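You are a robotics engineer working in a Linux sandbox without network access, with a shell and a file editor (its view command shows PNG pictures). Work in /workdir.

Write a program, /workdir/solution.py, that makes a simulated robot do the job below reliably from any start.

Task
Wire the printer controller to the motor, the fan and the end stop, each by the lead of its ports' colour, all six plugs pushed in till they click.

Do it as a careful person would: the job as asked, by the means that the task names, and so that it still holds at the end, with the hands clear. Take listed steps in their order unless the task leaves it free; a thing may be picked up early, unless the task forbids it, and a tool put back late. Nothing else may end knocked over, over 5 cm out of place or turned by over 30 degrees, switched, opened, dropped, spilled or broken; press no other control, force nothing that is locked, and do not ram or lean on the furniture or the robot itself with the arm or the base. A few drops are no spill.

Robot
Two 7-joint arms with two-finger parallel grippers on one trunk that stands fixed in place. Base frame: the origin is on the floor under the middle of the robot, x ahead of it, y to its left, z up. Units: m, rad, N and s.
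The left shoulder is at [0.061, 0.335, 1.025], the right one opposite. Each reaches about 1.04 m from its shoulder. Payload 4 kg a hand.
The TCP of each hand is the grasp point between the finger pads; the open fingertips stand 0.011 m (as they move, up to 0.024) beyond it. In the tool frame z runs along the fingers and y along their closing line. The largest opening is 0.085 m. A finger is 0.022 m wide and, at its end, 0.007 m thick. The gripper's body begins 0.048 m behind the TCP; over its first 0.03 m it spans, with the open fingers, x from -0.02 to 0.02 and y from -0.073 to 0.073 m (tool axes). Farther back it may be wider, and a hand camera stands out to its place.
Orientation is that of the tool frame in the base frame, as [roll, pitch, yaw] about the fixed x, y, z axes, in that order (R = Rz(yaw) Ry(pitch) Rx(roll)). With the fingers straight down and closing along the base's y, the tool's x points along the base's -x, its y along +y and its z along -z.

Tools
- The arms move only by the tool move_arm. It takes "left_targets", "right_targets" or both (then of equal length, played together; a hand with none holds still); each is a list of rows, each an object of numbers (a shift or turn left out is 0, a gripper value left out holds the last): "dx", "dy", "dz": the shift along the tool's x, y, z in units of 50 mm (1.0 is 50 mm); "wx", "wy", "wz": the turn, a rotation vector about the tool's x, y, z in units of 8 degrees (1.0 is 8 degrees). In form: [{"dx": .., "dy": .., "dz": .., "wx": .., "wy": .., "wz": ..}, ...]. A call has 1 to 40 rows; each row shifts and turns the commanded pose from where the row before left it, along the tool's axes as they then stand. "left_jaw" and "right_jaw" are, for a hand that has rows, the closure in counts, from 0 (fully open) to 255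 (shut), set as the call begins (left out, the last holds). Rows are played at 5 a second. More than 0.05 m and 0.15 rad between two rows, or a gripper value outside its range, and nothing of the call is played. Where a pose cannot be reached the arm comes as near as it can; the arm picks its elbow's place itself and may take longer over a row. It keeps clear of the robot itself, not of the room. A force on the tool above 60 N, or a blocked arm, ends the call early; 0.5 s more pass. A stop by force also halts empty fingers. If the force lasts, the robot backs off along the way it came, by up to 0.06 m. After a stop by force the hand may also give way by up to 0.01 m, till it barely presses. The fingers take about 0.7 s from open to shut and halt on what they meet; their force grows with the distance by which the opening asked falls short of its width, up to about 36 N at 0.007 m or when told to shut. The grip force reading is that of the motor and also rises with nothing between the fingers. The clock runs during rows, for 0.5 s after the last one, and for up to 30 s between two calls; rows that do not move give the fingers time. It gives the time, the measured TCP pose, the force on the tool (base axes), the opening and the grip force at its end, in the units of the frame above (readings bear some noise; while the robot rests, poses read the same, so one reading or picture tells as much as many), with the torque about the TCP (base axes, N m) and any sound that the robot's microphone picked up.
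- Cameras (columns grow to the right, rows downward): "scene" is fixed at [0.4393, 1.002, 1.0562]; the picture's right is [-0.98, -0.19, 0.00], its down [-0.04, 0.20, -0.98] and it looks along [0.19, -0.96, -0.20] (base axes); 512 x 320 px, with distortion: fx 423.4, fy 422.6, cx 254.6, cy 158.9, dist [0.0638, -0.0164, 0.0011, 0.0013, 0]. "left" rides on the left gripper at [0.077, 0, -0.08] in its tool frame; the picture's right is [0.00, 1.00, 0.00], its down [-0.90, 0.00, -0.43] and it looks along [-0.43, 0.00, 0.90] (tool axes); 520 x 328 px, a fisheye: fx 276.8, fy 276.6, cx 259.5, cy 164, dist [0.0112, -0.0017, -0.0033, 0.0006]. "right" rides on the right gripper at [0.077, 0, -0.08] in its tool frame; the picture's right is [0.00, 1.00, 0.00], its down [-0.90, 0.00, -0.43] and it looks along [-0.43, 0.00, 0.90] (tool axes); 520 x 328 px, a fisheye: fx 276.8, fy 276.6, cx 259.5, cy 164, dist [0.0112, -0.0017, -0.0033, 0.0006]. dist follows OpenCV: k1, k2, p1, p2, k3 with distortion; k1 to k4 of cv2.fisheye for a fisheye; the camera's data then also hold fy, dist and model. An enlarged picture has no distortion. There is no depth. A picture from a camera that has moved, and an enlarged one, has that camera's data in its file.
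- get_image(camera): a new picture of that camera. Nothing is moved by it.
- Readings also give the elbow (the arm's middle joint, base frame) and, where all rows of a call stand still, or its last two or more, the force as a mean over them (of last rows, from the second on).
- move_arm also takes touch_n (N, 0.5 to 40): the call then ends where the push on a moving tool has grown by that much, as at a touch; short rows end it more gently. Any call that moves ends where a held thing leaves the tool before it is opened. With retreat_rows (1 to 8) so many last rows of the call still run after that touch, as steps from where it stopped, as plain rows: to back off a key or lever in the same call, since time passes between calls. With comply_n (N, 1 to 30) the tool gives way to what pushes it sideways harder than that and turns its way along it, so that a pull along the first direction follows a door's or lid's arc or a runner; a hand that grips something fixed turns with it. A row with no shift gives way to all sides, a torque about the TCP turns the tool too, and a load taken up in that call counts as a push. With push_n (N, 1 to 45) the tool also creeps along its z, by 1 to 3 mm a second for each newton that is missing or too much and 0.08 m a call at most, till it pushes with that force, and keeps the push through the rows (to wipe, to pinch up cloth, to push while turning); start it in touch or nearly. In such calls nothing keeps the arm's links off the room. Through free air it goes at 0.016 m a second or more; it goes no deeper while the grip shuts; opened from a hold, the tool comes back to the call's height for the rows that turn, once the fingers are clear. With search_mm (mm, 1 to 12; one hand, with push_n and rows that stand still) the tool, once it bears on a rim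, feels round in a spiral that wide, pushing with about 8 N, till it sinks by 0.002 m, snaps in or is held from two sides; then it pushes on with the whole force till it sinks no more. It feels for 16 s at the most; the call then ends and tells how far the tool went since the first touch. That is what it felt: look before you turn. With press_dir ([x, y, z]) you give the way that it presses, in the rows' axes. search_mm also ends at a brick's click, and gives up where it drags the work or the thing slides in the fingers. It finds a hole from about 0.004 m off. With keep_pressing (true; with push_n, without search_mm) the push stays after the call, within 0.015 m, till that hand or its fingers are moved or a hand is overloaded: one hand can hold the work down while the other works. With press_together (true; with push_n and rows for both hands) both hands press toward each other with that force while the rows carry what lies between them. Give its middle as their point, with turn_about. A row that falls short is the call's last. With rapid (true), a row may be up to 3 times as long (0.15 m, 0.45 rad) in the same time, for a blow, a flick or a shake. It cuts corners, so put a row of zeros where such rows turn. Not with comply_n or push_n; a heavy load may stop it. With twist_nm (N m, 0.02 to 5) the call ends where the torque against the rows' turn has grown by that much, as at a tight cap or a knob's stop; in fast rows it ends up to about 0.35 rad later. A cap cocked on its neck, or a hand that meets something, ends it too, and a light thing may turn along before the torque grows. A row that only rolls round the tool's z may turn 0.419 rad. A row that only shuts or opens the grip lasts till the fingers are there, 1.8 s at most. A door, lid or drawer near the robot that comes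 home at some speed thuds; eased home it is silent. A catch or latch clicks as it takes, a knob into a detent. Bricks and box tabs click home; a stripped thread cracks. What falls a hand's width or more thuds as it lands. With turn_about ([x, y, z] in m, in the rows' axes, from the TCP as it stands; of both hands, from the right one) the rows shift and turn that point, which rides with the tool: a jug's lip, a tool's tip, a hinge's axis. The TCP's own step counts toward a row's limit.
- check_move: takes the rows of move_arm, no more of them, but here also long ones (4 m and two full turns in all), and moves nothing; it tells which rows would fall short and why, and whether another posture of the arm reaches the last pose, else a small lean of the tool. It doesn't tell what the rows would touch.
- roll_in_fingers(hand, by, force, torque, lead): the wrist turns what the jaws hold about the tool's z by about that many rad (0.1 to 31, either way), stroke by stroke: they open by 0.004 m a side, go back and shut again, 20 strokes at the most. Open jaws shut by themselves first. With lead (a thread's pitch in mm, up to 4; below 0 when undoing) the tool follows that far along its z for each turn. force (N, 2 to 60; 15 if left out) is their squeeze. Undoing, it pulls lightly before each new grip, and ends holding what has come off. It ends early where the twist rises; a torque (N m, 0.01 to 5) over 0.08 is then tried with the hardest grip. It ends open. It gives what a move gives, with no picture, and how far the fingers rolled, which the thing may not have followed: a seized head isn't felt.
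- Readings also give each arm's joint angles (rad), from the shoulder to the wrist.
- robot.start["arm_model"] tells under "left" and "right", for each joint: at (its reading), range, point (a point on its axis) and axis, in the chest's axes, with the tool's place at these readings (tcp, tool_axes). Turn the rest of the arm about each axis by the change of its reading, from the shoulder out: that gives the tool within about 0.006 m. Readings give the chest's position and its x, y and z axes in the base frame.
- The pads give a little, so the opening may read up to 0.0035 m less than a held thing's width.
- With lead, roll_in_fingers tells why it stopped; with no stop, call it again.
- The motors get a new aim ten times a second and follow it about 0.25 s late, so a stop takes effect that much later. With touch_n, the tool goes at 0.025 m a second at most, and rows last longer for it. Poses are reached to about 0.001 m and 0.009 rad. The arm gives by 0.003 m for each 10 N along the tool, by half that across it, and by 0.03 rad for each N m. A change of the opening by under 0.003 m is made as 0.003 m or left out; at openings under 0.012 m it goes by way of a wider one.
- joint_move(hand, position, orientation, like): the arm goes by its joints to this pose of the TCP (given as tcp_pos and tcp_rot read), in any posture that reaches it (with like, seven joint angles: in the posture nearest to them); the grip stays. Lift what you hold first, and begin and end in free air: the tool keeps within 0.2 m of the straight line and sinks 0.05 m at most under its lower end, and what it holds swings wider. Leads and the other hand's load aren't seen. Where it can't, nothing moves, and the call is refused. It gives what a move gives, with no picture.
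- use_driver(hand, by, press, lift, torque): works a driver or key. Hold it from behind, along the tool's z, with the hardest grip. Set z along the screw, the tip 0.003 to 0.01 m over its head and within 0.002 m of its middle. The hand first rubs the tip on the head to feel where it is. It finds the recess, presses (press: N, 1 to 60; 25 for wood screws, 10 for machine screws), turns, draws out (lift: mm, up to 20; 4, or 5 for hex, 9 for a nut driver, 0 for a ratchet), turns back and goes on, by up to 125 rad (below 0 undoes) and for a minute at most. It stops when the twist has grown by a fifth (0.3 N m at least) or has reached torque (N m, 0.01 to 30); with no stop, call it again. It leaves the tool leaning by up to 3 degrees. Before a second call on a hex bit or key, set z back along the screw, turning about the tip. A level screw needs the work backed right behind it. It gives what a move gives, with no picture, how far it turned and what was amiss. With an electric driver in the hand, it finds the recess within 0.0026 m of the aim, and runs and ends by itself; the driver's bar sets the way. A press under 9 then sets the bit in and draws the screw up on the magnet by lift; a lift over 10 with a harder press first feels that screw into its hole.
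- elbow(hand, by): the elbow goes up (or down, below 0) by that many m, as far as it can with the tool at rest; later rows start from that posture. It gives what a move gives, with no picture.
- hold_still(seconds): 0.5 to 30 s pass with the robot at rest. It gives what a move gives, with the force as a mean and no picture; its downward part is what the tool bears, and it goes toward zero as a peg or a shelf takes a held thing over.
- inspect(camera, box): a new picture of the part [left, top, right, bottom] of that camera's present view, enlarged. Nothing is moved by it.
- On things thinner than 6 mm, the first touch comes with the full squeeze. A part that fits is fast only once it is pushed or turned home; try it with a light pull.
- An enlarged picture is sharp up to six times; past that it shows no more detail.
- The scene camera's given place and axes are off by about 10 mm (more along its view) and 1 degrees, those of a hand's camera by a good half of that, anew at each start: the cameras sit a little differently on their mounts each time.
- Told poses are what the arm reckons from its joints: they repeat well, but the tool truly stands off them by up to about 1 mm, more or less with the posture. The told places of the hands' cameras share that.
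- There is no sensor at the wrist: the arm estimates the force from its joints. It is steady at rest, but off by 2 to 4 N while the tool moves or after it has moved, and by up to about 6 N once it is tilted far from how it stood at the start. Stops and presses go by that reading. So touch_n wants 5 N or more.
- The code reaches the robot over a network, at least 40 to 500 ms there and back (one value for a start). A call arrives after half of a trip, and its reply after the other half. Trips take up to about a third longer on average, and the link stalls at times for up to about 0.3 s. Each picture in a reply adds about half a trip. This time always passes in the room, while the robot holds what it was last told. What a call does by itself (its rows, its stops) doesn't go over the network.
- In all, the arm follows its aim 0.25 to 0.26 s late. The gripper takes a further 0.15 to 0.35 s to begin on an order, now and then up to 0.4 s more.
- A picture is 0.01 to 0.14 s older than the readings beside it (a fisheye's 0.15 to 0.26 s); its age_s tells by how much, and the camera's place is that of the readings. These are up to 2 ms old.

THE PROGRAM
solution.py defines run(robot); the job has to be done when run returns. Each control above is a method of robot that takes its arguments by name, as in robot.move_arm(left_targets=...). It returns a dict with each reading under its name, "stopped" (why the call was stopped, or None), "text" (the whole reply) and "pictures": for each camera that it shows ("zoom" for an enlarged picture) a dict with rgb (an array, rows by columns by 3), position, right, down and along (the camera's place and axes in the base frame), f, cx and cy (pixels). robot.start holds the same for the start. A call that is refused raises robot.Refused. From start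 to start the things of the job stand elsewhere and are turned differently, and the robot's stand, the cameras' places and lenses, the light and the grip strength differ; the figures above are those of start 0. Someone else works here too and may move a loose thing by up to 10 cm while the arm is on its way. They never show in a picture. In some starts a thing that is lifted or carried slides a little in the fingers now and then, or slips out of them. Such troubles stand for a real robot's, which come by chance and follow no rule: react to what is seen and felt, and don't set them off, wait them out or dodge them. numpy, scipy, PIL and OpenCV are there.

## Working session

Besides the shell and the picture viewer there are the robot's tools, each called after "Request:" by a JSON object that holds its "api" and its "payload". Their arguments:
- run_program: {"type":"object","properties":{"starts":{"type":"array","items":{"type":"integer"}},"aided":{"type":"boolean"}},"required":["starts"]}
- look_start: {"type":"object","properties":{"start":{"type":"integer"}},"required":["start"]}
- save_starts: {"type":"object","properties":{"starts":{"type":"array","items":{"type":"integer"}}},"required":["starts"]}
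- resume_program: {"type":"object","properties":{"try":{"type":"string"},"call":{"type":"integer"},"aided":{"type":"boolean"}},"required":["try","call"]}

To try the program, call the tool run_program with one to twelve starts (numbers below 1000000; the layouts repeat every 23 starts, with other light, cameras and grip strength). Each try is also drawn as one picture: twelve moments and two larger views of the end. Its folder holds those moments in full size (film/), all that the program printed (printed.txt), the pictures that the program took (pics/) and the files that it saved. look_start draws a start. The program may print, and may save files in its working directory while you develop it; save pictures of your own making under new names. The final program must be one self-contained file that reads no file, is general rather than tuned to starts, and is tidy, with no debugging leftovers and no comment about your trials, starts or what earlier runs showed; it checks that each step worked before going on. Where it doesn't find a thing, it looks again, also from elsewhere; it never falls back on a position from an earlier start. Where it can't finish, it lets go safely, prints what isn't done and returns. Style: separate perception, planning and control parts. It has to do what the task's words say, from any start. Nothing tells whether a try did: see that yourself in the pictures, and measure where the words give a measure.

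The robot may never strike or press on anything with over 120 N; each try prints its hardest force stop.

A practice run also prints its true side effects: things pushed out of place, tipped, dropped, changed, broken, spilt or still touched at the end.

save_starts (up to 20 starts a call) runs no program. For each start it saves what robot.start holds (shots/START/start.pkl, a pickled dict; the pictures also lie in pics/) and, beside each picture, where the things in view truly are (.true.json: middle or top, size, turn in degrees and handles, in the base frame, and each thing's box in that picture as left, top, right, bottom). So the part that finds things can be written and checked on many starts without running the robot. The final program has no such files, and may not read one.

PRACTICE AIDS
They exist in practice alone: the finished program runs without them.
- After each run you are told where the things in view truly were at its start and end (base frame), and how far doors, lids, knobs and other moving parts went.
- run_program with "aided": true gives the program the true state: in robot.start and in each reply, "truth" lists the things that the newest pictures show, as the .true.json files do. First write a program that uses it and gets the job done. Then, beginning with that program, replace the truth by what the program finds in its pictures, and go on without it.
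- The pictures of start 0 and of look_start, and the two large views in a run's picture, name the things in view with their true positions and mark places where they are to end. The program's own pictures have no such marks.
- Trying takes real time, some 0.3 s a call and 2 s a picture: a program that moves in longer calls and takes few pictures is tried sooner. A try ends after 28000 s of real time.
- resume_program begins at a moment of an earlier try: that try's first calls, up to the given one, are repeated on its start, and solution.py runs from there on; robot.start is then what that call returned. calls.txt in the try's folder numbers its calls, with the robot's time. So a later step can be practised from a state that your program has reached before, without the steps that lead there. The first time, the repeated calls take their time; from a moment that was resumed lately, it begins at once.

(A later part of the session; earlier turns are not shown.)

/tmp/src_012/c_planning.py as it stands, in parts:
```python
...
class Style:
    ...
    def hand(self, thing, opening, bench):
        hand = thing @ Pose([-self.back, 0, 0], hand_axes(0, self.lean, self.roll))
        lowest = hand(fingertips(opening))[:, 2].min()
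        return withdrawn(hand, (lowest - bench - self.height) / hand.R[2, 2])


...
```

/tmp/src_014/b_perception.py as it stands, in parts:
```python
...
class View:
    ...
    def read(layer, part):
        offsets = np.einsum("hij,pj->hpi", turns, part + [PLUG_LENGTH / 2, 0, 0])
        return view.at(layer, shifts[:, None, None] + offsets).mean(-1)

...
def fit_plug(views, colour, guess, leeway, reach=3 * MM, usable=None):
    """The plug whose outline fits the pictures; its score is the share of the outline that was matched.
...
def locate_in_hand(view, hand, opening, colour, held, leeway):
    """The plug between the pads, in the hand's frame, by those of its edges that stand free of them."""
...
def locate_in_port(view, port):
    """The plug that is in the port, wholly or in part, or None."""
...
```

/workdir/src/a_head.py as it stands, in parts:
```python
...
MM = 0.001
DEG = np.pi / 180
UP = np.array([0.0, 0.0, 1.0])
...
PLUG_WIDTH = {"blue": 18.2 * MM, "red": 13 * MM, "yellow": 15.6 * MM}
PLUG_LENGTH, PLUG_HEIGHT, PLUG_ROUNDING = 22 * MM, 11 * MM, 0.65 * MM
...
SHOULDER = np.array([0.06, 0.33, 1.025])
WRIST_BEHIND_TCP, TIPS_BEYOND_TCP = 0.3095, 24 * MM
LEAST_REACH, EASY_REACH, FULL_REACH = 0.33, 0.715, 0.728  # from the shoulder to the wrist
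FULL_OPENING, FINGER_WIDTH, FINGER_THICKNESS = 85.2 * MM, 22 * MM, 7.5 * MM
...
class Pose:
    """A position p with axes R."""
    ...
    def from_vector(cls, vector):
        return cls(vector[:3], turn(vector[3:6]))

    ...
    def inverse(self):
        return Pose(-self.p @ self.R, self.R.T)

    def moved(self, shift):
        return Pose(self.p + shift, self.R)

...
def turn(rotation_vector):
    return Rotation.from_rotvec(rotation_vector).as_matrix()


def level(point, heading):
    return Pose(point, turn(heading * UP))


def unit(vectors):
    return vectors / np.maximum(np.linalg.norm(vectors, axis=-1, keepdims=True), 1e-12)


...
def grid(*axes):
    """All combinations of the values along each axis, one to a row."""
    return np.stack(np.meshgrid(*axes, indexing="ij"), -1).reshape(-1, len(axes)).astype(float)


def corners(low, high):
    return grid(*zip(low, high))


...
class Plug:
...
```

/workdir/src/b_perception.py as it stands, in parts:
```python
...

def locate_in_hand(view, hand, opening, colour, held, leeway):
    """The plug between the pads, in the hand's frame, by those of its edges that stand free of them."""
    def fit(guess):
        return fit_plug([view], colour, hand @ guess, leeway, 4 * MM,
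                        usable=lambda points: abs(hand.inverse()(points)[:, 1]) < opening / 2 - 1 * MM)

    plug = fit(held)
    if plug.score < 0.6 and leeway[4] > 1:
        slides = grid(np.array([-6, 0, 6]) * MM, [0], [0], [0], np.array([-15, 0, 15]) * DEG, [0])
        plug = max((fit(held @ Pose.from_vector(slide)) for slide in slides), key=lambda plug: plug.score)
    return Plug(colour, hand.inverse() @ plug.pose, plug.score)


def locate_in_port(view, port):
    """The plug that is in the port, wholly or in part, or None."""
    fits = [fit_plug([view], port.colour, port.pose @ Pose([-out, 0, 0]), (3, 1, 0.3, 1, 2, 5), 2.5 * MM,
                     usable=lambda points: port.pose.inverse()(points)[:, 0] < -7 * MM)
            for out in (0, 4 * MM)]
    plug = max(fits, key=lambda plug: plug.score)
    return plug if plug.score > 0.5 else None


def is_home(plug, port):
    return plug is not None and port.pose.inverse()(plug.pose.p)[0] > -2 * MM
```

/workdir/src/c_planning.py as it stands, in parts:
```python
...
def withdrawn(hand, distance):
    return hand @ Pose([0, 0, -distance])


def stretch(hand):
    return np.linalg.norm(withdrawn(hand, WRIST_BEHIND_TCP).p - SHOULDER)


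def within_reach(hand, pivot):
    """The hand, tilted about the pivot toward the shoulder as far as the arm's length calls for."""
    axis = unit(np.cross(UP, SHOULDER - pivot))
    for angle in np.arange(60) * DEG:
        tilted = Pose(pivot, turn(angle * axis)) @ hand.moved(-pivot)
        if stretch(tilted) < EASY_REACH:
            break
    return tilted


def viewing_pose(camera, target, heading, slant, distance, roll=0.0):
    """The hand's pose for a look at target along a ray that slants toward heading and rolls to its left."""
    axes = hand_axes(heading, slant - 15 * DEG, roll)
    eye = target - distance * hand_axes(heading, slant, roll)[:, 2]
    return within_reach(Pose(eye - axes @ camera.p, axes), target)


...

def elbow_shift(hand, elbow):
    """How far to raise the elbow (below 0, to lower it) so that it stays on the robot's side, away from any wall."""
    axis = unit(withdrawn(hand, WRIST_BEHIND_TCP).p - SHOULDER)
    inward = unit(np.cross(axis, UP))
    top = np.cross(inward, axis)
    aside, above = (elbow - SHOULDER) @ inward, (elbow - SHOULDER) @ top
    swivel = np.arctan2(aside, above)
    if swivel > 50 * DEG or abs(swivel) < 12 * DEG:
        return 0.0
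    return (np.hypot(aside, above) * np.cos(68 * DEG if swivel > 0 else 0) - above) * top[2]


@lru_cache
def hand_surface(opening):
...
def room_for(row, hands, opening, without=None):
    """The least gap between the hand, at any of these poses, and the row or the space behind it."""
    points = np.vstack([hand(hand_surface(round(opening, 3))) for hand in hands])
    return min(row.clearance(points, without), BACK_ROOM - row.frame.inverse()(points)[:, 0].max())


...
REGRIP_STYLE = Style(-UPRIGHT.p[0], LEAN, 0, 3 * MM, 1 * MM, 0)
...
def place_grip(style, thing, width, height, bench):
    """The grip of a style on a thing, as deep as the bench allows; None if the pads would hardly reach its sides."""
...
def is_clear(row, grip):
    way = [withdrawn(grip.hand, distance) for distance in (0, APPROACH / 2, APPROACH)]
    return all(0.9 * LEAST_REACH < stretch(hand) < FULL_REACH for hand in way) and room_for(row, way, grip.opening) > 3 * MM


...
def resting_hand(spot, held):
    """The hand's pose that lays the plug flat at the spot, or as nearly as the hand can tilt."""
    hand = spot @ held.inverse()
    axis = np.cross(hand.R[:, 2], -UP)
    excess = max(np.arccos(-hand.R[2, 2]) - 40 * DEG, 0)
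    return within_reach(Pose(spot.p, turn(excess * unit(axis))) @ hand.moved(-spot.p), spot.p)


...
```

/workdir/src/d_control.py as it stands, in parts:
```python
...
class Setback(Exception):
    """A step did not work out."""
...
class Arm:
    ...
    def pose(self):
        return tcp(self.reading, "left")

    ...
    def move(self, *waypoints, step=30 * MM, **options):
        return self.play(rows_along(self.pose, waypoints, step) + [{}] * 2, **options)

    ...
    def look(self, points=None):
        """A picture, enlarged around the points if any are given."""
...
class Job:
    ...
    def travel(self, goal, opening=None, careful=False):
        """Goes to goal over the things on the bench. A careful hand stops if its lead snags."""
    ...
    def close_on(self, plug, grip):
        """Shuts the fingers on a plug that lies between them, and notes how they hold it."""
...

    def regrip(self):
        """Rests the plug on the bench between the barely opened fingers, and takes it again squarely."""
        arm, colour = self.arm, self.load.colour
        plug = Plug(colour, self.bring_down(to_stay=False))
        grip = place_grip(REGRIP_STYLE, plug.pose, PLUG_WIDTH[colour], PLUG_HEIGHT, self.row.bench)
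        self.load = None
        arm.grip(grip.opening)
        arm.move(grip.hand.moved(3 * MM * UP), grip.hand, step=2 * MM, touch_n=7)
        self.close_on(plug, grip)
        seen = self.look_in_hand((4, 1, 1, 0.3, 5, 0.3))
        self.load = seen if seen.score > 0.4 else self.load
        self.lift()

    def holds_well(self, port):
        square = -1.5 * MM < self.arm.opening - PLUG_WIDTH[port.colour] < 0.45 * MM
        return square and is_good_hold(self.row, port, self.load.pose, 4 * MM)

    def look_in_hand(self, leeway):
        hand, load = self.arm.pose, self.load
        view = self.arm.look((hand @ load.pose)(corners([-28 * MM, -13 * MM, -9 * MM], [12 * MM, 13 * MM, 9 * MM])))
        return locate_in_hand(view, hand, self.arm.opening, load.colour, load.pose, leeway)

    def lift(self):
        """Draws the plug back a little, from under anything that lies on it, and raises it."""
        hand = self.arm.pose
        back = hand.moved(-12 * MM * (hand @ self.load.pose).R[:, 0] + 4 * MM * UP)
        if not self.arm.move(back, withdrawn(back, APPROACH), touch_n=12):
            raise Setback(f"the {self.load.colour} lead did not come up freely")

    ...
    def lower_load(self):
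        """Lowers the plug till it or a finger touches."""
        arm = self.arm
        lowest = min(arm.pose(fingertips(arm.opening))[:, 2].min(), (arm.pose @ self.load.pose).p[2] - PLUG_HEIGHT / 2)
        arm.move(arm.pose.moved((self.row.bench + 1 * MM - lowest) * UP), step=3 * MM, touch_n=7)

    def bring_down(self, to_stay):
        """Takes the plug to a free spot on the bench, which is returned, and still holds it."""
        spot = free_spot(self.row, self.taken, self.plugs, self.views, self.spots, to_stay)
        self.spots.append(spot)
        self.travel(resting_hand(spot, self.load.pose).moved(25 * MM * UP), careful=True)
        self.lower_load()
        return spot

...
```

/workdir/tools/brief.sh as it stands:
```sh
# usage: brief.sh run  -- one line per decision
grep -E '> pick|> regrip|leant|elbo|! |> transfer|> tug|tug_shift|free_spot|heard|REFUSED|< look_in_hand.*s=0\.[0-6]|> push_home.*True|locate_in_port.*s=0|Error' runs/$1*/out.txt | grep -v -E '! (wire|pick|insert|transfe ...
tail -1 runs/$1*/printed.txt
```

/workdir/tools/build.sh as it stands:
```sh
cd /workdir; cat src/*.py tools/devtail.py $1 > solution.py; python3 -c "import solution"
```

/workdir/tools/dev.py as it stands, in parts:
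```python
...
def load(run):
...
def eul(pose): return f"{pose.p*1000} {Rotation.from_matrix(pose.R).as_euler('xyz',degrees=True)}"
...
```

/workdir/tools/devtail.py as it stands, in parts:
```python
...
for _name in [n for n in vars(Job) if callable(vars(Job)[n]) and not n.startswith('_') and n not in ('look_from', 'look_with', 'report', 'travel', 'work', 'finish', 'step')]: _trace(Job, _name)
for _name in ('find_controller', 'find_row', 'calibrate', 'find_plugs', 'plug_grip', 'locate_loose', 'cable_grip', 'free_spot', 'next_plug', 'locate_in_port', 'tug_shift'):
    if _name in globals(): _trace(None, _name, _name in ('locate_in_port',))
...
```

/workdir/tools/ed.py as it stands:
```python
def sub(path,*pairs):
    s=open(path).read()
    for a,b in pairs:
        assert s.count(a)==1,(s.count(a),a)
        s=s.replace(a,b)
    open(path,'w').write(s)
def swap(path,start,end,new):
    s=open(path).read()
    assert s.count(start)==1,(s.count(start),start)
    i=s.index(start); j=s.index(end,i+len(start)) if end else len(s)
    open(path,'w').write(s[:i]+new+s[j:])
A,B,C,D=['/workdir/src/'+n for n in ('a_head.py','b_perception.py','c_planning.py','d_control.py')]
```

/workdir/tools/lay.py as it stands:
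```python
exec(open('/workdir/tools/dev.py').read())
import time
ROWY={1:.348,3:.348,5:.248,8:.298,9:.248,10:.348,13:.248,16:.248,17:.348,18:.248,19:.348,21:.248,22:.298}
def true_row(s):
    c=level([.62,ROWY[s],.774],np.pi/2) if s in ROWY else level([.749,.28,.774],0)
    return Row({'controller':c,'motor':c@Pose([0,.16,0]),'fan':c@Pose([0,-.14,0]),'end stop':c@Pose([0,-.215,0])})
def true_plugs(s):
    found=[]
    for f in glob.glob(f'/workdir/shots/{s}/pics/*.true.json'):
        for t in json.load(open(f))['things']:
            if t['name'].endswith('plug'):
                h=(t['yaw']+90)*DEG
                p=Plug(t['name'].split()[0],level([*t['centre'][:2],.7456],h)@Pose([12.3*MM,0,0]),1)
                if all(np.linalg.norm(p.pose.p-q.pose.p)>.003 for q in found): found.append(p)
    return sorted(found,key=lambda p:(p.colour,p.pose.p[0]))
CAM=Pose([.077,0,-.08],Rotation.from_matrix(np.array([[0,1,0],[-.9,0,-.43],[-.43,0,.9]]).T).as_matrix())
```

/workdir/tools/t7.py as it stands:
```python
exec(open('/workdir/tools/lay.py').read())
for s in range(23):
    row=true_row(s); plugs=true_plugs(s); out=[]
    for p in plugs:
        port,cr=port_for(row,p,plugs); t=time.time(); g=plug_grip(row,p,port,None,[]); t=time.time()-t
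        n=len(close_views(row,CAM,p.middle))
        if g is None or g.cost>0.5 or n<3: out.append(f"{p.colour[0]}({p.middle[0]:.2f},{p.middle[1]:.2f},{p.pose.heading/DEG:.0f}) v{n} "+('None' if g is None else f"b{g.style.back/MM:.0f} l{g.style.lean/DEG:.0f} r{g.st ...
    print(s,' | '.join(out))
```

View /workdir/view/a.png

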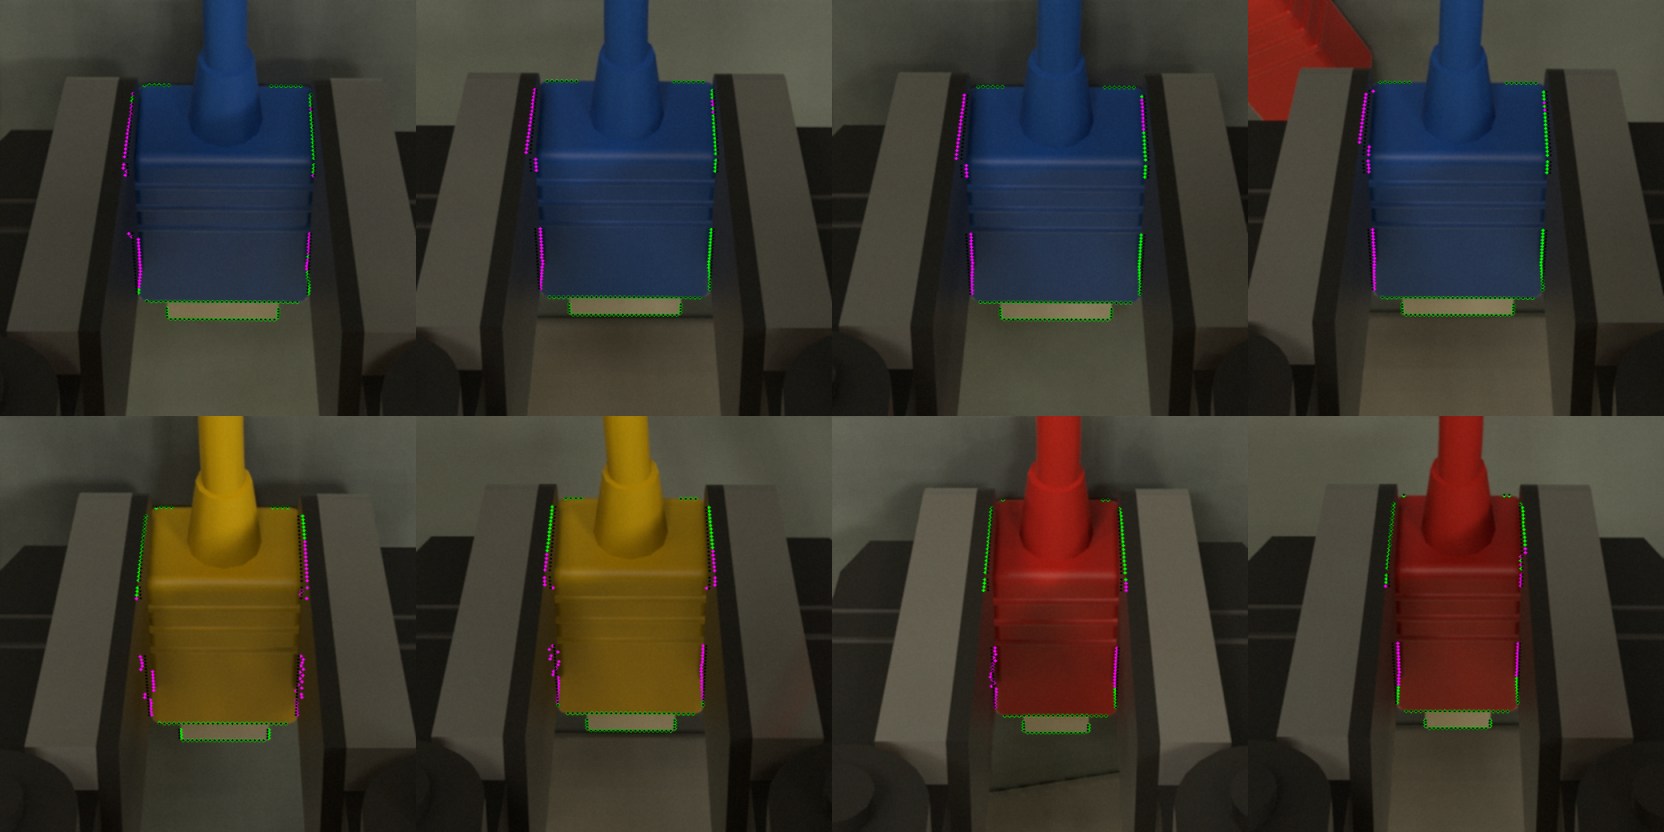

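```bash
cd /workdir && cat > e.py <<'EOF'
exec(open('tools/ed.py').read())
sub(A,('LEAST_REACH, EASY_REACH','UPPER_ARM, FOREARM = 0.421, 0.314\nSWIVEL = 68 * DEG  # of the elbow, from straight up toward the robot\'s middle\nMOST_BEND = 1.92  # of the wrist\nLEAST_REACH, EASY_REACH'))
swap(C,'def within_reach(','def viewing_pose(','''def elbow_at(hand, swivel):
    length, axis = stretch(hand), unit(withdrawn(hand, WRIST_BEHIND_TCP).p - SHOULDER)
    along = (UPPER_ARM ** 2 - FOREARM ** 2 + length ** 2) / (2 * length)
    inward = unit(np.cross(axis, UP))
    outward = np.cos(swivel) * np.cross(inward, axis) + np.sin(swivel) * inward
    return SHOULDER + along * axis + np.sqrt(max(UPPER_ARM ** 2 - along ** 2, 0)) * outward


def elbow_shift(hand, elbow):
    """How far to raise the elbow (below 0, to lower it) so that it stays on the robot's side, away from any wall."""
    swivel = min(np.arange(-120, 121, 2) * DEG, key=lambda swivel: np.linalg.norm(elbow_at(hand, swivel) - elbow))
    if swivel > SWIVEL - 18 * DEG or abs(swivel) < 12 * DEG:
        return 0.0
    return elbow_at(hand, SWIVEL if swivel > 0 else 0)[2] - elbow[2]


def is_reached(hand, reach=EASY_REACH):
    forearm = unit(withdrawn(hand, WRIST_BEHIND_TCP).p - elbow_at(hand, SWIVEL))
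    return stretch(hand) < reach and forearm @ hand.R[:, 2] > np.cos(MOST_BEND)


def within_reach(hand, pivot):
    """The hand, tilted about the pivot toward the shoulder as far as the arm's length and the wrist call for."""
    axis = unit(np.cross(UP, SHOULDER - pivot))
    for angle in np.arange(60) * DEG:
        tilted = Pose(pivot, turn(angle * axis)) @ hand.moved(-pivot)
        if is_reached(tilted):
            break
    return tilted


''')
swap(C,'''def elbow_shift(hand, elbow):
    """How far to raise the elbow (below 0, to lower it) so that it stays on the robot's side, away from any wall."""
    axis''','@lru_cache','')
sub(C,('''    return all(0.9 * LEAST_REACH < stretch(hand) < FULL_REACH for hand in way) and room_for(row, way, grip.opening) > 3 * MM
''','''    return (all(stretch(hand) > 0.9 * LEAST_REACH and is_reached(hand, FULL_REACH) for hand in way)
            and room_for(row, way, grip.opening) > 3 * MM)
'''))
swap(B,'def locate_in_hand(','def locate_in_port(','''def locate_in_hand(view, hand, opening, colour, held, leeway):
    """The plug between the pads, in the hand's frame, by those of its edges that stand free of them."""
    def free_of_pads(points):
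        across = hand.inverse()(points)[:, 1]
        return abs(across - (across.min() + across.max()) / 2) < opening / 2 - 1 * MM

    def fit(guess):
        return fit_plug([view], colour, hand @ guess, leeway, 4 * MM, free_of_pads)

    plug = fit(held)
    if plug.score < 0.8 and leeway[4] > 1:
        slides = grid(np.array([-6, 0, 6]) * MM, [0], [0], [0], np.array([-15, 0, 15]) * DEG, [0])
        plug = max((fit(held @ Pose.from_vector(slide)) for slide in slides), key=lambda plug: plug.score)
    return Plug(colour, hand.inverse() @ plug.pose, plug.score)


def locate_released(view, plug):
    """A plug that has been released between the fingers, where its cable may have pushed it along, or None."""
    fits = [fit_plug([view], plug.colour, plug.pose @ Pose([along, 0, 0]), (4, 2, 0.5, 0.3, 2, 6), 4 * MM)
            for along in np.arange(-18, 19, 6) * MM]
    best = max(fits, key=lambda fit: fit.score)
    return best if best.score > 0.4 else None


''')
swap(D,'    def regrip(','    def holds_well(','''    def regrip(self):
        """Rests the plug on the bench between the barely opened fingers, and takes it again squarely."""
        arm, colour = self.arm, self.load.colour
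        plug = Plug(colour, self.bring_down(to_stay=False))
        self.load = None
        arm.grip(PLUG_WIDTH[colour] + 2 * REGRIP_STYLE.gap)
        seen = locate_released(arm.look(plug.pose(corners([-0.04, -0.015, -0.006], [0.025, 0.015, 0.006]))), plug)
        if seen is None:
            raise Setback(f"the {colour} plug did not stay between the fingers")
        plug.pose = plug.pose @ Pose(plug.pose.inverse()(seen.pose.p) * [1, 0, 0])
        grip = place_grip(REGRIP_STYLE, plug.pose, PLUG_WIDTH[colour], PLUG_HEIGHT, self.row.bench)
        arm.move(grip.hand.moved(max(arm.pose.p[2] - grip.hand.p[2], 3 * MM) * UP), grip.hand, step=2 * MM, touch_n=7)
        self.close_on(plug, grip)
        seen = self.look_in_hand((4, 1, 0.5, 0.3, 2, 0.3))
        self.load = seen if seen.score > 0.4 else self.load
        self.lift()

''')
sub(D,('''        self.travel(resting_hand(spot, self.load.pose).moved(25 * MM * UP), careful=True)
        self.lower_load()
''','''        over = resting_hand(spot, self.load.pose).moved(20 * MM * UP)
        backward = np.clip((self.taken.pose.p - spot.p) @ spot.R[:, 0], 0, 30 * MM)
        self.travel(over.moved(-backward * spot.R[:, 0]), careful=True)
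        self.arm.move(over, step=10 * MM, touch_n=10)
        self.lower_load()
'''),
('''        """Takes the plug to a free spot on the bench, which is returned, and still holds it."""''',
'''        """Takes the plug to a free spot on the bench, which is returned, and still holds it.

        A plug that is taken backward goes past the spot first, which takes the spring out of its cable.
        """'''))
s=open('tools/devtail.py').read()
s=s.replace("'locate_loose', ","'locate_loose', 'locate_released', ")
open('tools/devtail.py','w').write(s)
EOF
python3 e.py && sh tools/build.sh && python3 tools/t7.py && python3 - <<'EOF'
exec(open('/workdir/tools/dev.py').read())
L=load('015_start1')
for k,xy in ((52,(728.38,246.97)),(59,(708,306.85))):
    p=locate_released(L[k]['view'],Plug('yellow',level([xy[0]*MM,xy[1]*MM,.7459],90.3*DEG))); print(p and (eul(p.pose),p.score))
EOF
```

```text
0 b(0.78,0.38,27) v3 None 1.1s
1 y(0.85,0.33,111) v3 b22 l0 r-13 c3.3 0.3s
2 
3 
4 y(0.75,0.18,36) v3 None 1.2s
5 b(0.42,0.28,76) v3 None 1.4s | b(0.51,0.26,76) v3 None 1.5s
6 
7 
8 y(0.84,0.28,100) v3 b16 l0 r-13 c3.0 0.3s
9 y(0.85,0.17,73) v3 b16 l0 r-17 c3.7 0.2s
10 y(0.86,0.26,121) v3 b16 l-20 r-8 c3.2 0.3s
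11 
12 
13 b(0.41,0.29,68) v3 b19 l35 r-8 c4.0 1.6s | b(0.50,0.25,68) v3 None 1.3s | y(0.88,0.22,97) v2 b16 l0 r-20 c4.3 0.1s
14 
15 
16 y(0.82,0.14,125) v3 b16 l-20 r0 c1.9 0.2s
17 y(0.78,0.32,111) v3 b16 l6 r-8 c2.3 0.4s | y(0.88,0.36,111) v2 None 0.1s
18 y(0.84,0.16,54) v3 b16 l12 r-8 c2.5 0.2s
19 r(0.72,0.35,103) v3 None 1.3s | y(0.82,0.27,111) v3 b16 l-20 r0 c1.9 0.2s
20 
21 b(0.41,0.27,81) v3 b25 l35 r0 c2.9 1.1s | b(0.51,0.26,81) v3 None 1.5s | r(0.68,0.23,119) v3 b16 l18 r0 c1.1 0.5s | y(0.77,0.20,87) v3 b16 l-10 r0 c1.8 0.5s | y(0.88,0.19,87) v2 b16 l0 r-20 c4.3 0.1s
22 y(0.86,0.19,85) v3 b16 l0 r-17 c3.7 0.3s
('[728.65 261.32 746.09] [-0.1  -7.08 92.66]', np.float64(0.5170068027210885))
('[708.31 308.23 746.09] [ 0.09  3.5  90.52]', np.float64(0.5915492957746479))
```

Request:
{"api": "run_program", "payload": {"starts": [5,13,17,0]}}

```text
start 5: the program ran to its end; ended at 759 s after 315 calls; force stops 0; side effects: none; picture: runs/016_start5/film.png
truly, at the start (base frame, m): blue lead middle [0.441, 0.176, 0.743]; blue plug middle [0.415, 0.28, 0.745], turned -14.0 degrees; blue plug middle [0.512, 0.256, 0.745], turned -14.0 degrees; red lead middle [0.62, 0.114, 0.743]; red plug middle [0.594, 0.218, 0.745], turned -14.0 degrees; red plug middle [0.691, 0.193, 0.745], turned -14.0 degrees; yellow lead middle [0.692, 0.066, 0.744]; yellow plug middle [0.626, 0.162, 0.745], turned 8.0 degrees; yellow plug middle [0.735, 0.158, 0.745], turned 11.0 degrees
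truly, at the end (base frame, m): blue lead middle [0.515, 0.144, 0.758]; blue plug middle [0.46, 0.236, 0.774], turned 0.0 degrees; blue plug middle [0.57, 0.236, 0.774], turned 0.0 degrees; red lead middle [0.69, 0.146, 0.757]; red plug middle [0.62, 0.236, 0.774], turned 0.0 degrees; red plug middle [0.76, 0.236, 0.774], turned 0.0 degrees; yellow lead middle [0.752, 0.147, 0.759]; yellow plug middle [0.67, 0.236, 0.774], turned 0.0 degrees; yellow plug middle [0.835, 0.236, 0.774], turned -1.0 degrees; red stepper driver middle [0.95, 0.138, 0.751], turned -4.0 degrees
Setback: the plug did not click into the controller's blue port.
Done: all six plugs clicked and are seen to be home.

start 13: the program ran to its end; ended at 843 s after 317 calls; force stops 1, the hardest at 60 N; side effects: none; picture: runs/016_start13/film.png
truly, at the start (base frame, m): blue lead middle [0.419, 0.178, 0.743]; blue plug middle [0.407, 0.284, 0.745], turned -22.0 degrees; blue plug middle [0.5, 0.247, 0.745], turned -22.0 degrees; red lead middle [0.666, 0.105, 0.743]; red plug middle [0.585, 0.175, 0.745], turned 21.0 degrees; red plug middle [0.679, 0.211, 0.745], turned 21.0 degrees; yellow lead middle [0.836, 0.117, 0.743]; yellow plug middle [0.769, 0.205, 0.745], turned 7.0 degrees; yellow plug middle [0.879, 0.219, 0.745], turned 7.0 degrees
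truly, at the end (base frame, m): blue lead middle [0.511, 0.144, 0.755]; blue plug middle [0.46, 0.236, 0.774], turned -1.0 degrees; blue plug middle [0.57, 0.236, 0.773], turned -2.0 degrees; red lead middle [0.679, 0.18, 0.824]; red plug middle [0.62, 0.236, 0.774], turned 0.0 degrees; red plug middle [0.76, 0.236, 0.774], turned -1.0 degrees; yellow lead middle [0.753, 0.147, 0.757]; yellow plug middle [0.67, 0.236, 0.774], turned -1.0 degrees; yellow plug middle [0.835, 0.236, 0.774], turned 0.0 degrees; red stepper driver middle [0.95, 0.138, 0.751], turned -4.0 degrees; purple stepper driver middle [0.95, 0.198, 0.751], turned -9.0 degrees
Setback: the fingers did not close on the blue plug alone.
Setback: the fingers did not close on the blue plug alone.
Done: all six plugs clicked and are seen to be home.

start 17: the program ran to its end; ended at 712 s after 284 calls; force stops 0; side effects: none; picture: runs/016_start17/film.png
truly, at the start (base frame, m): blue lead middle [0.476, 0.15, 0.744]; blue plug middle [0.443, 0.252, 0.745], turned -11.0 degrees; blue plug middle [0.542, 0.234, 0.746], turned -10.0 degrees; red lead middle [0.553, 0.197, 0.743]; red plug middle [0.551, 0.304, 0.745], turned -27.0 degrees; red plug middle [0.641, 0.258, 0.745], turned -27.0 degrees; yellow lead middle [0.866, 0.253, 0.743]; yellow plug middle [0.781, 0.323, 0.745], turned 21.0 degrees; yellow plug middle [0.884, 0.361, 0.745], turned 21.0 degrees
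truly, at the end (base frame, m): blue lead middle [0.535, 0.248, 0.76]; blue plug middle [0.46, 0.336, 0.774], turned 0.0 degrees; blue plug middle [0.57, 0.336, 0.774], turned 1.0 degrees; red lead middle [0.665, 0.254, 0.758]; red plug middle [0.619, 0.336, 0.774], turned -2.0 degrees; red plug middle [0.76, 0.336, 0.774], turned 0.0 degrees; yellow lead middle [0.755, 0.254, 0.772]; yellow plug middle [0.834, 0.336, 0.774], turned -4.0 degrees; yellow plug middle [0.67, 0.336, 0.774], turned 0.0 degrees; red stepper driver middle [0.95, 0.238, 0.751], turned -4.0 degrees; purple stepper driver middle [0.95, 0.298, 0.751], turned -9.0 degrees
Setback: the fingers did not close on the yellow plug alone.
Done: all six plugs clicked and are seen to be home.

start 0: the program ran to its end; ended at 472 s after 212 calls; force stops 0; side effects: none; picture: runs/016_start0/film.png
truly, at the start (base frame, m): blue lead middle [0.67, 0.384, 0.743]; blue plug middle [0.731, 0.471, 0.745], turned -63.0 degrees; blue plug middle [0.776, 0.382, 0.745], turned -63.0 degrees; red lead middle [0.615, 0.228, 0.743]; red plug middle [0.708, 0.28, 0.745], turned -89.0 degrees; red plug middle [0.71, 0.18, 0.745], turned -89.0 degrees; yellow lead middle [0.475, 0.201, 0.74]; yellow plug middle [0.578, 0.237, 0.746], turned -101.0 degrees; yellow plug middle [0.558, 0.129, 0.745], turned -101.0 degrees; red stepper driver middle [0.638, -0.05, 0.751], turned -94.0 degrees; two way terminal block middle [0.558, -0.2, 0.75], turned -82.0 degrees; purple stepper driver middle [0.638, -0.105, 0.751], turned -78.0 degrees; purple stepper driver middle [0.698, -0.05, 0.751], turned -99.0 degrees; four way terminal block middle [0.558, -0.26, 0.75], turned -96.0 degrees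; purple stepper driver middle [0.698, -0.105, 0.751], turned -84.0 degrees
truly, at the end (base frame, m): blue lead middle [0.644, 0.385, 0.757]; blue plug middle [0.737, 0.44, 0.774], turned -90.0 degrees; blue plug middle [0.737, 0.33, 0.774], turned -90.0 degrees; red lead middle [0.646, 0.21, 0.757]; red plug middle [0.737, 0.28, 0.774], turned -90.0 degrees; red plug middle [0.736, 0.14, 0.774], turned -90.0 degrees; yellow lead middle [0.647, 0.147, 0.759]; yellow plug middle [0.737, 0.23, 0.774], turned -90.0 degrees; yellow plug middle [0.736, 0.065, 0.774], turned -90.0 degrees; finned heat sink middle [0.558, -0.335, 0.748], turned -85.0 degrees; red stepper driver middle [0.638, -0.05, 0.751], turned -94.0 degrees; four way terminal block middle [0.558, -0.26, 0.75], turned -96.0 degrees; purple stepper driver middle [0.698, -0.05, 0.751], turned -99.0 degrees
Done: all six plugs clicked and are seen to be home.
```

```bash
cd /workdir && for s in 5 13 17 0; do echo "== $s"; sh tools/brief.sh 016_start$s 150 | grep -v -E 'elbo|locate_in_port'; done
```

```text
== 5
> tug( (blue <[418.15 291.22  76.5]> s=0.99) )
= free_spot() -> <[437.97 208.17  89.9]> 0.2s
= tug_shift() -> [ 20. -80. 0.] 0.0s
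> pick( (yellow <[732.83 169.55  101.]> s=0.92) (back 16.5 lean 6 roll 0 gap 5.0 h 1) cost 0.07 stretch 0.716
#69 t155 T21 <[669.9 228.6 796.6] [179.7 5. -90.7]> F [1.8, -10.9, 1.3] o 15.5 heard: snap
> transfer( controller/yellow <[670.67 247.42 775.03] [ 0. 0. 89.9]> end stop/yellow )
#78 t177 T40 <[661.5 201.4 789.2] [-145.8 9.9 -83.2]> F [0.7, -0.2, 0.7] o 18.8 heard: pop
> push_home( end stop/yellow feel=True)
#96 t225 move 5 {'push_n': 22, 'search_mm': 4, 'press_dir': [-0.98, -0.01, 0.21]} <[824.7 228.3 788.6] [-144.9 6.4 -85.9]> F [1.3, -2.9, 0.2] o 18.8 t
> pick( (red <[694.46 204.48  76.]> s=0.99) (back 16.5 lean 12 roll 0 gap 5.0 h 1) cost 0.00 stretch 0.650
#123 t285 T30 <[620.1 228.2 797. ] [179.9 9.3 -90.9]> F [-2.6, -32.7, 2.9] o 13.2 heard: snap
> transfer( controller/red <[620.67 247.47 775.03] [ 0. 0. 89.9]> fan/red )
#132 t308 T40 <[611.4 202. 788.6] [-145.5 9.9 -83.3]> F [2.5, -0.1, 0.0] o 16.8 heard: pop
#141 t337 T30 <[751.1 229.2 787.9] [-146.4 8. -85.4]> F [-1.9, -30.0, 0.8] o 16.8 heard: snap
> pick( (blue <[510.88 264.54  89.3]> s=1.00) (back 16.5 lean 35 roll 0 gap 2.5 h 1) cost 1.10 stretch 0.526
> push_home( controller/blue feel=True)
> push_home( controller/blue feel=True)
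! insert Setback("the plug did not click into the controller's blue port")
= free_spot() -> <[477.97 208.14  89.9]> 0.4s
> pick( (blue <[478.43 200.89  92.8]> s=1.00) (back 16.5 lean 12 roll 0 gap 5.0 h 1) cost 0.00 stretch 0.476
#226 t567 T30 <[570.1 228.6 797.1] [179.7 9.3 -90.8]> F [-2.4, -35.7, 4.4] o 18.1 heard: snap
> pick( (blue <[440.19 214.54  101.1]> s=0.91) (back 16.5 lean 12 roll 0 gap 5.0 h 1) cost 0.00 stretch 0.446
#252 t623 T30 <[460.2 227. 796.7] [179.8 10.5 -90.6]> F [-0.6, -27.2, -0.1] o 18.1 heard: snap
> pick( (red <[601.05 232.75  107.6]> s=0.92) (back 16.5 lean 12 roll 0 gap 5.0 h 1) cost 0.00 stretch 0.596
#278 t679 T30 <[619.8 228.3 797.8] [-180. 8.8 -91.1]> F [-3.8, -31.6, 2.1] o 13.2 heard: snap
> pick( (yellow <[659.57 120.3  149.]> s=0.76) (back 19.0 lean 6 roll 0 gap 5.0 h 4) cost 2.55 stretch 0.690
#303 t737 T21 <[670.3 226.9 799.3] [179.8 5. -90.4]> F [0.0, -11.5, 0.9] o 15.5 heard: snap
Done: all six plugs clicked and are seen to be home.
== 13
> pick( (yellow <[877.03 229.47  97.2]> s=1.00) (back 16.5 lean 0 roll -20 gap 2.5 h 0) cost 4.27 stretch 0.718
> regrip( )
= free_spot() -> <[727.49 206.78  89.5]> 0.1s
#60 t164 T21 <[669.6 223.6 795.2] [179.8 10.2 -91. ]> F [-2.0, -11.7, -1.7] o 15.7 heard: snap
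> transfer( controller/yellow <[670.26 246.97 774.19] [ 0. 0. 89.5]> end stop/yellow )
#69 t189 T40 <[660.4 201.8 787.5] [-145.5 9.9 -83.8]> F [1.8, 3.9, 0.7] o 18.9 heard: pop
#78 t221 T30 <[825.3 228.7 788.2] [-146. 9. -85.5]> F [2.4, -26.5, 0.3] o 18.9 heard: snap
> pick( (blue <[411.94 294.36  68.4]> s=0.86) (back 19.0 lean 35 roll -8 gap 2.5 h 0) cost 4.00 stretch 0.323
! close_on Setback('the fingers did not close on the blue plug alone')
! pick Setback('the fingers did not close on the blue plug alone')
> pick( (blue <[414.48 298.94  68.3]> s=0.89) (back 25.0 lean 35 roll -8 gap 2.5 h 0) cost 7.06 stretch 0.324
! close_on Setback('the fingers did not close on the blue plug alone')
! pick Setback('the fingers did not close on the blue plug alone')
> tug( (blue <[505. 257.51  68.5]> s=0.99) )
= free_spot() -> <[517.5 208.57  89.5]> 0.2s
= tug_shift() -> [ 10. -50. 0.] 0.0s
> tug( (blue <[416.31 298.25  71.4]> s=0.91) )
= free_spot() -> <[427.5 209.34  89.5]> 0.2s
= tug_shift() -> [ 10. -90. 0.] 0.0s
> pick( (blue <[426.13 208.28  70.6]> s=0.93) (back 16.5 lean 12 roll 0 gap 5.0 h 1) cost 0.00 stretch 0.396
#183 t489 T21 <[459.8 227.3 796. ] [-179.7 11. -91. ]> F [-2.7, -19.3, -3.6] o 18.1 heard: snap stops so far: 1, the hardest at 60 N
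> pick( (red <[675.74 221.74  103.4]> s=0.91) (back 16.5 lean 12 roll 0 gap 5.0 h 1) cost 0.00 stretch 0.665
#208 t553 T21 <[619.6 226.8 796. ] [-180. 10.6 -90.8]> F [0.0, -15.6, -2.4] o 12.7 heard: snap stops so far: 1, the hardest at 60 N
> transfer( controller/red <[620.26 247.39 774.19] [ 0. 0. 89.5]> fan/red )
#217 t578 T40 <[610.9 201.2 787.8] [-145.4 9.7 -83.9]> F [3.0, 3.6, 0.2] o 16.7 heard: pop stops so far: 1, the hardest at 60 N
#226 t610 T30 <[749.9 228.9 787.9] [-145.8 8.4 -86.2]> F [2.2, -26.7, -2.1] o 16.7 heard: snap stops so far: 1, the hardest at 60 N
> pick( (blue <[519.41 209.96  102.3]> s=0.94) (back 16.5 lean 12 roll 0 gap 5.0 h 1) cost 0.00 stretch 0.521
#253 t680 move 8 <[569.8 226.5 796.3] [179.8 10. -91.8]> F [-3.0, -8.5, 0.9] o 18.1 heard: snap stops so far: 1, the hardest at 60 N
> pick( (red <[575.66 206.55  121.1]> s=0.93) (back 16.5 lean 18 roll 0 gap 5.0 h 1) cost 0.31 stretch 0.621
#278 t744 T30 <[619.9 225.5 796.9] [-179.9 15. -91.1]> F [-5.8, -30.8, 0.1] o 13.2 heard: snap stops so far: 1, the hardest at 60 N
> pick( (yellow <[763.01 209.68  76.7]> s=0.77) (back 19.0 lean 18 roll 0 gap 5.0 h 1) cost 0.66 stretch 0.717
< look_in_hand (yellow <[-18.39 0.39 29. ] [-180. -18. -180.]> s=0.60)
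#305 t816 T30 <[669.9 222.7 797.2] [179.9 13.7 -91.4]> F [-5.1, -28.9, 0.3] o 15.7 heard: snap stops so far: 1, the hardest at 60 N
Done: all six plugs clicked and are seen to be home.
== 17
> tug( (yellow <[880.31 372.13  110.3]> s=0.95) )
= free_spot() -> <[757.05 287.99  89.7]> 0.3s
= tug_shift() -> [-80. -60. 0.] 0.0s
> pick( (yellow <[867.59 313.35  81.4]> s=0.91) (back 16.5 lean 0 roll -17 gap 2.5 h 0) cost 3.72 stretch 0.710
> regrip( )
= free_spot() -> <[727.15 308.13  89.7]> 0.2s
! close_on Setback('the fingers did not close on the yellow plug alone')
! regrip Setback('the fingers did not close on the yellow plug alone')
> pick( (yellow <[770.08 290.17  30.8]> s=0.90) (back 4.0 lean 12 roll 0 gap 5.0 h 1) cost 2.25 stretch 0.654
> regrip( )
= free_spot() -> <[787.05 287.84  69.7]> 0.3s
#109 t271 T30 <[669.7 330.1 795.5] [179.9 7.2 -91.4]> F [-4.2, -35.8, 2.1] o 15.5 heard: snap
> transfer( controller/yellow <[669.74 348.04 773.91] [ 0. 0. 89.7]> end stop/yellow )
#118 t296 T40 <[660. 302.3 788. ] [-145.4 9.9 -83.9]> F [1.4, 1.9, 0.5] o 18.7 heard: pop
> push_home( end stop/yellow feel=True)
#136 t352 move 5 {'push_n': 22, 'search_mm': 4, 'press_dir': [-0.98, 0.01, 0.2]} <[824.2 329.7 788.2] [-146. 7.6 -88.2]> F [0.4, -2.5, 1.9] o 18.7 the
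> pick( (red <[556.25 313.83  62.9]> s=0.97) (back 16.5 lean 12 roll 0 gap 5.0 h 1) cost 0.00 stretch 0.469
#162 t412 T21 <[619.8 327.2 795.1] [179.7 11.4 -90.7]> F [0.5, -16.2, 2.6] o 12.7 heard: snap
> pick( (blue <[443.14 263.68  91.9]> s=0.95) (back 16.5 lean 12 roll 0 gap 5.0 h 1) cost 0.00 stretch 0.417
#190 t479 T30 <[460.2 327.4 795.4] [179.6 10. -90.6]> F [-0.1, -27.5, 0.9] o 18.0 heard: snap
> pick( (blue <[585.07 281.88  75.5]> s=0.91) (back 22.0 lean 12 roll 0 gap 5.0 h 1) cost 1.36 stretch 0.522
< look_in_hand (blue <[-21.15 -0. 27.31] [180. -12. 180.]> s=0.00)
#218 t545 T30 <[569.4 322.2 798.2] [179.7 0.6 -91.7]> F [-1.2, -20.9, 0.7] o 18.0 heard: snap
> pick( (red <[689.43 268.85  50.1]> s=0.98) (back 16.5 lean 12 roll 0 gap 5.0 h 1) cost 0.00 stretch 0.590
#246 t616 T30 <[760. 328.1 796.4] [179.7 9.7 -91. ]> F [-6.3, -30.8, 3.5] o 13.2 heard: snap
> pick( (yellow <[792.92 306.08 749.45] [-35.2 31.9 157.8]> s=0.95) (back 16.5 lean 12 roll 0 gap 5.0 h 1) cost 0.02 stretch 0.624
#272 t687 T30 <[669.9 327.9 793.7] [179.4 10. -91.4]> F [-4.5, -34.2, 3.1] o 15.5 heard: snap
Done: all six plugs clicked and are seen to be home.
== 0
> tug( (blue <[786.21 387.94  26.5]> s=0.70) )
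= free_spot() -> <[707.36 392.35  0.2]> 0.4s
= tug_shift() -> [-80. 0. 0.] 0.0s
> pick( (blue <[718.66 459.46  14.1]> s=0.89) (back 16.5 lean 12 roll 0 gap 5.0 h 1) cost 0.00 stretch 0.588
#75 t170 T30 <[735.8 440.2 797.9] [-179.6 -0.2 -179.5]> F [-4.1, 2.0, 0.8] o 18.0 heard: snap STOP
> pick( (blue <[718.19 375.21  14.2]> s=0.89) (back 16.5 lean 12 roll 0 gap 5.0 h 1) cost 0.00 stretch 0.578
#101 t229 T21 <[726.6 329.8 795.2] [ 179.9 10.5 -179.9]> F [-2.6, 1.0, 3.7] o 18.0 heard: snap STOP
> pick( (red <[721.79 181.  1.5]> s=0.97) (back 16.5 lean 12 roll 0 gap 5.0 h 1) cost 0.00 stretch 0.598
#127 t283 T21 <[727.6 139.8 795.9] [179.7 11.1 179.9]> F [-2.6, 2.0, 1.2] o 12.7 heard: snap STOP
> pick( (yellow <[569.52 127.93  -10.1]> s=0.92) (back 16.5 lean 12 roll 0 gap 5.0 h 1) cost 0.00 stretch 0.467
#151 t339 T21 <[727.6 64.9 795. ] [ 179.9 10.4 -179.8]> F [-2.3, 2.4, 0.4] o 15.6 heard: snap STOP
> pick( (red <[719.05 281.65  14.6]> s=0.97) (back 16.5 lean 12 roll 0 gap 5.0 h 1) cost 0.00 stretch 0.582
#175 t390 T21 <[727. 280.1 795.5] [-179.9 11.5 -179.7]> F [-2.4, 2.3, 0.5] o 12.7 heard: snap STOP
> pick( (yellow <[619.2 236.  53.9]> s=0.89) (back 19.0 lean 25 roll 0 gap 5.0 h 1) cost 1.55 stretch 0.516
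#201 t452 T30 <[722.8 230.4 795. ] [-179.8 23.8 -179.8]> F [-5.3, 3.1, 1.5] o 15.6 heard: snap STOP
Done: all six plugs clicked and are seen to be home.
```

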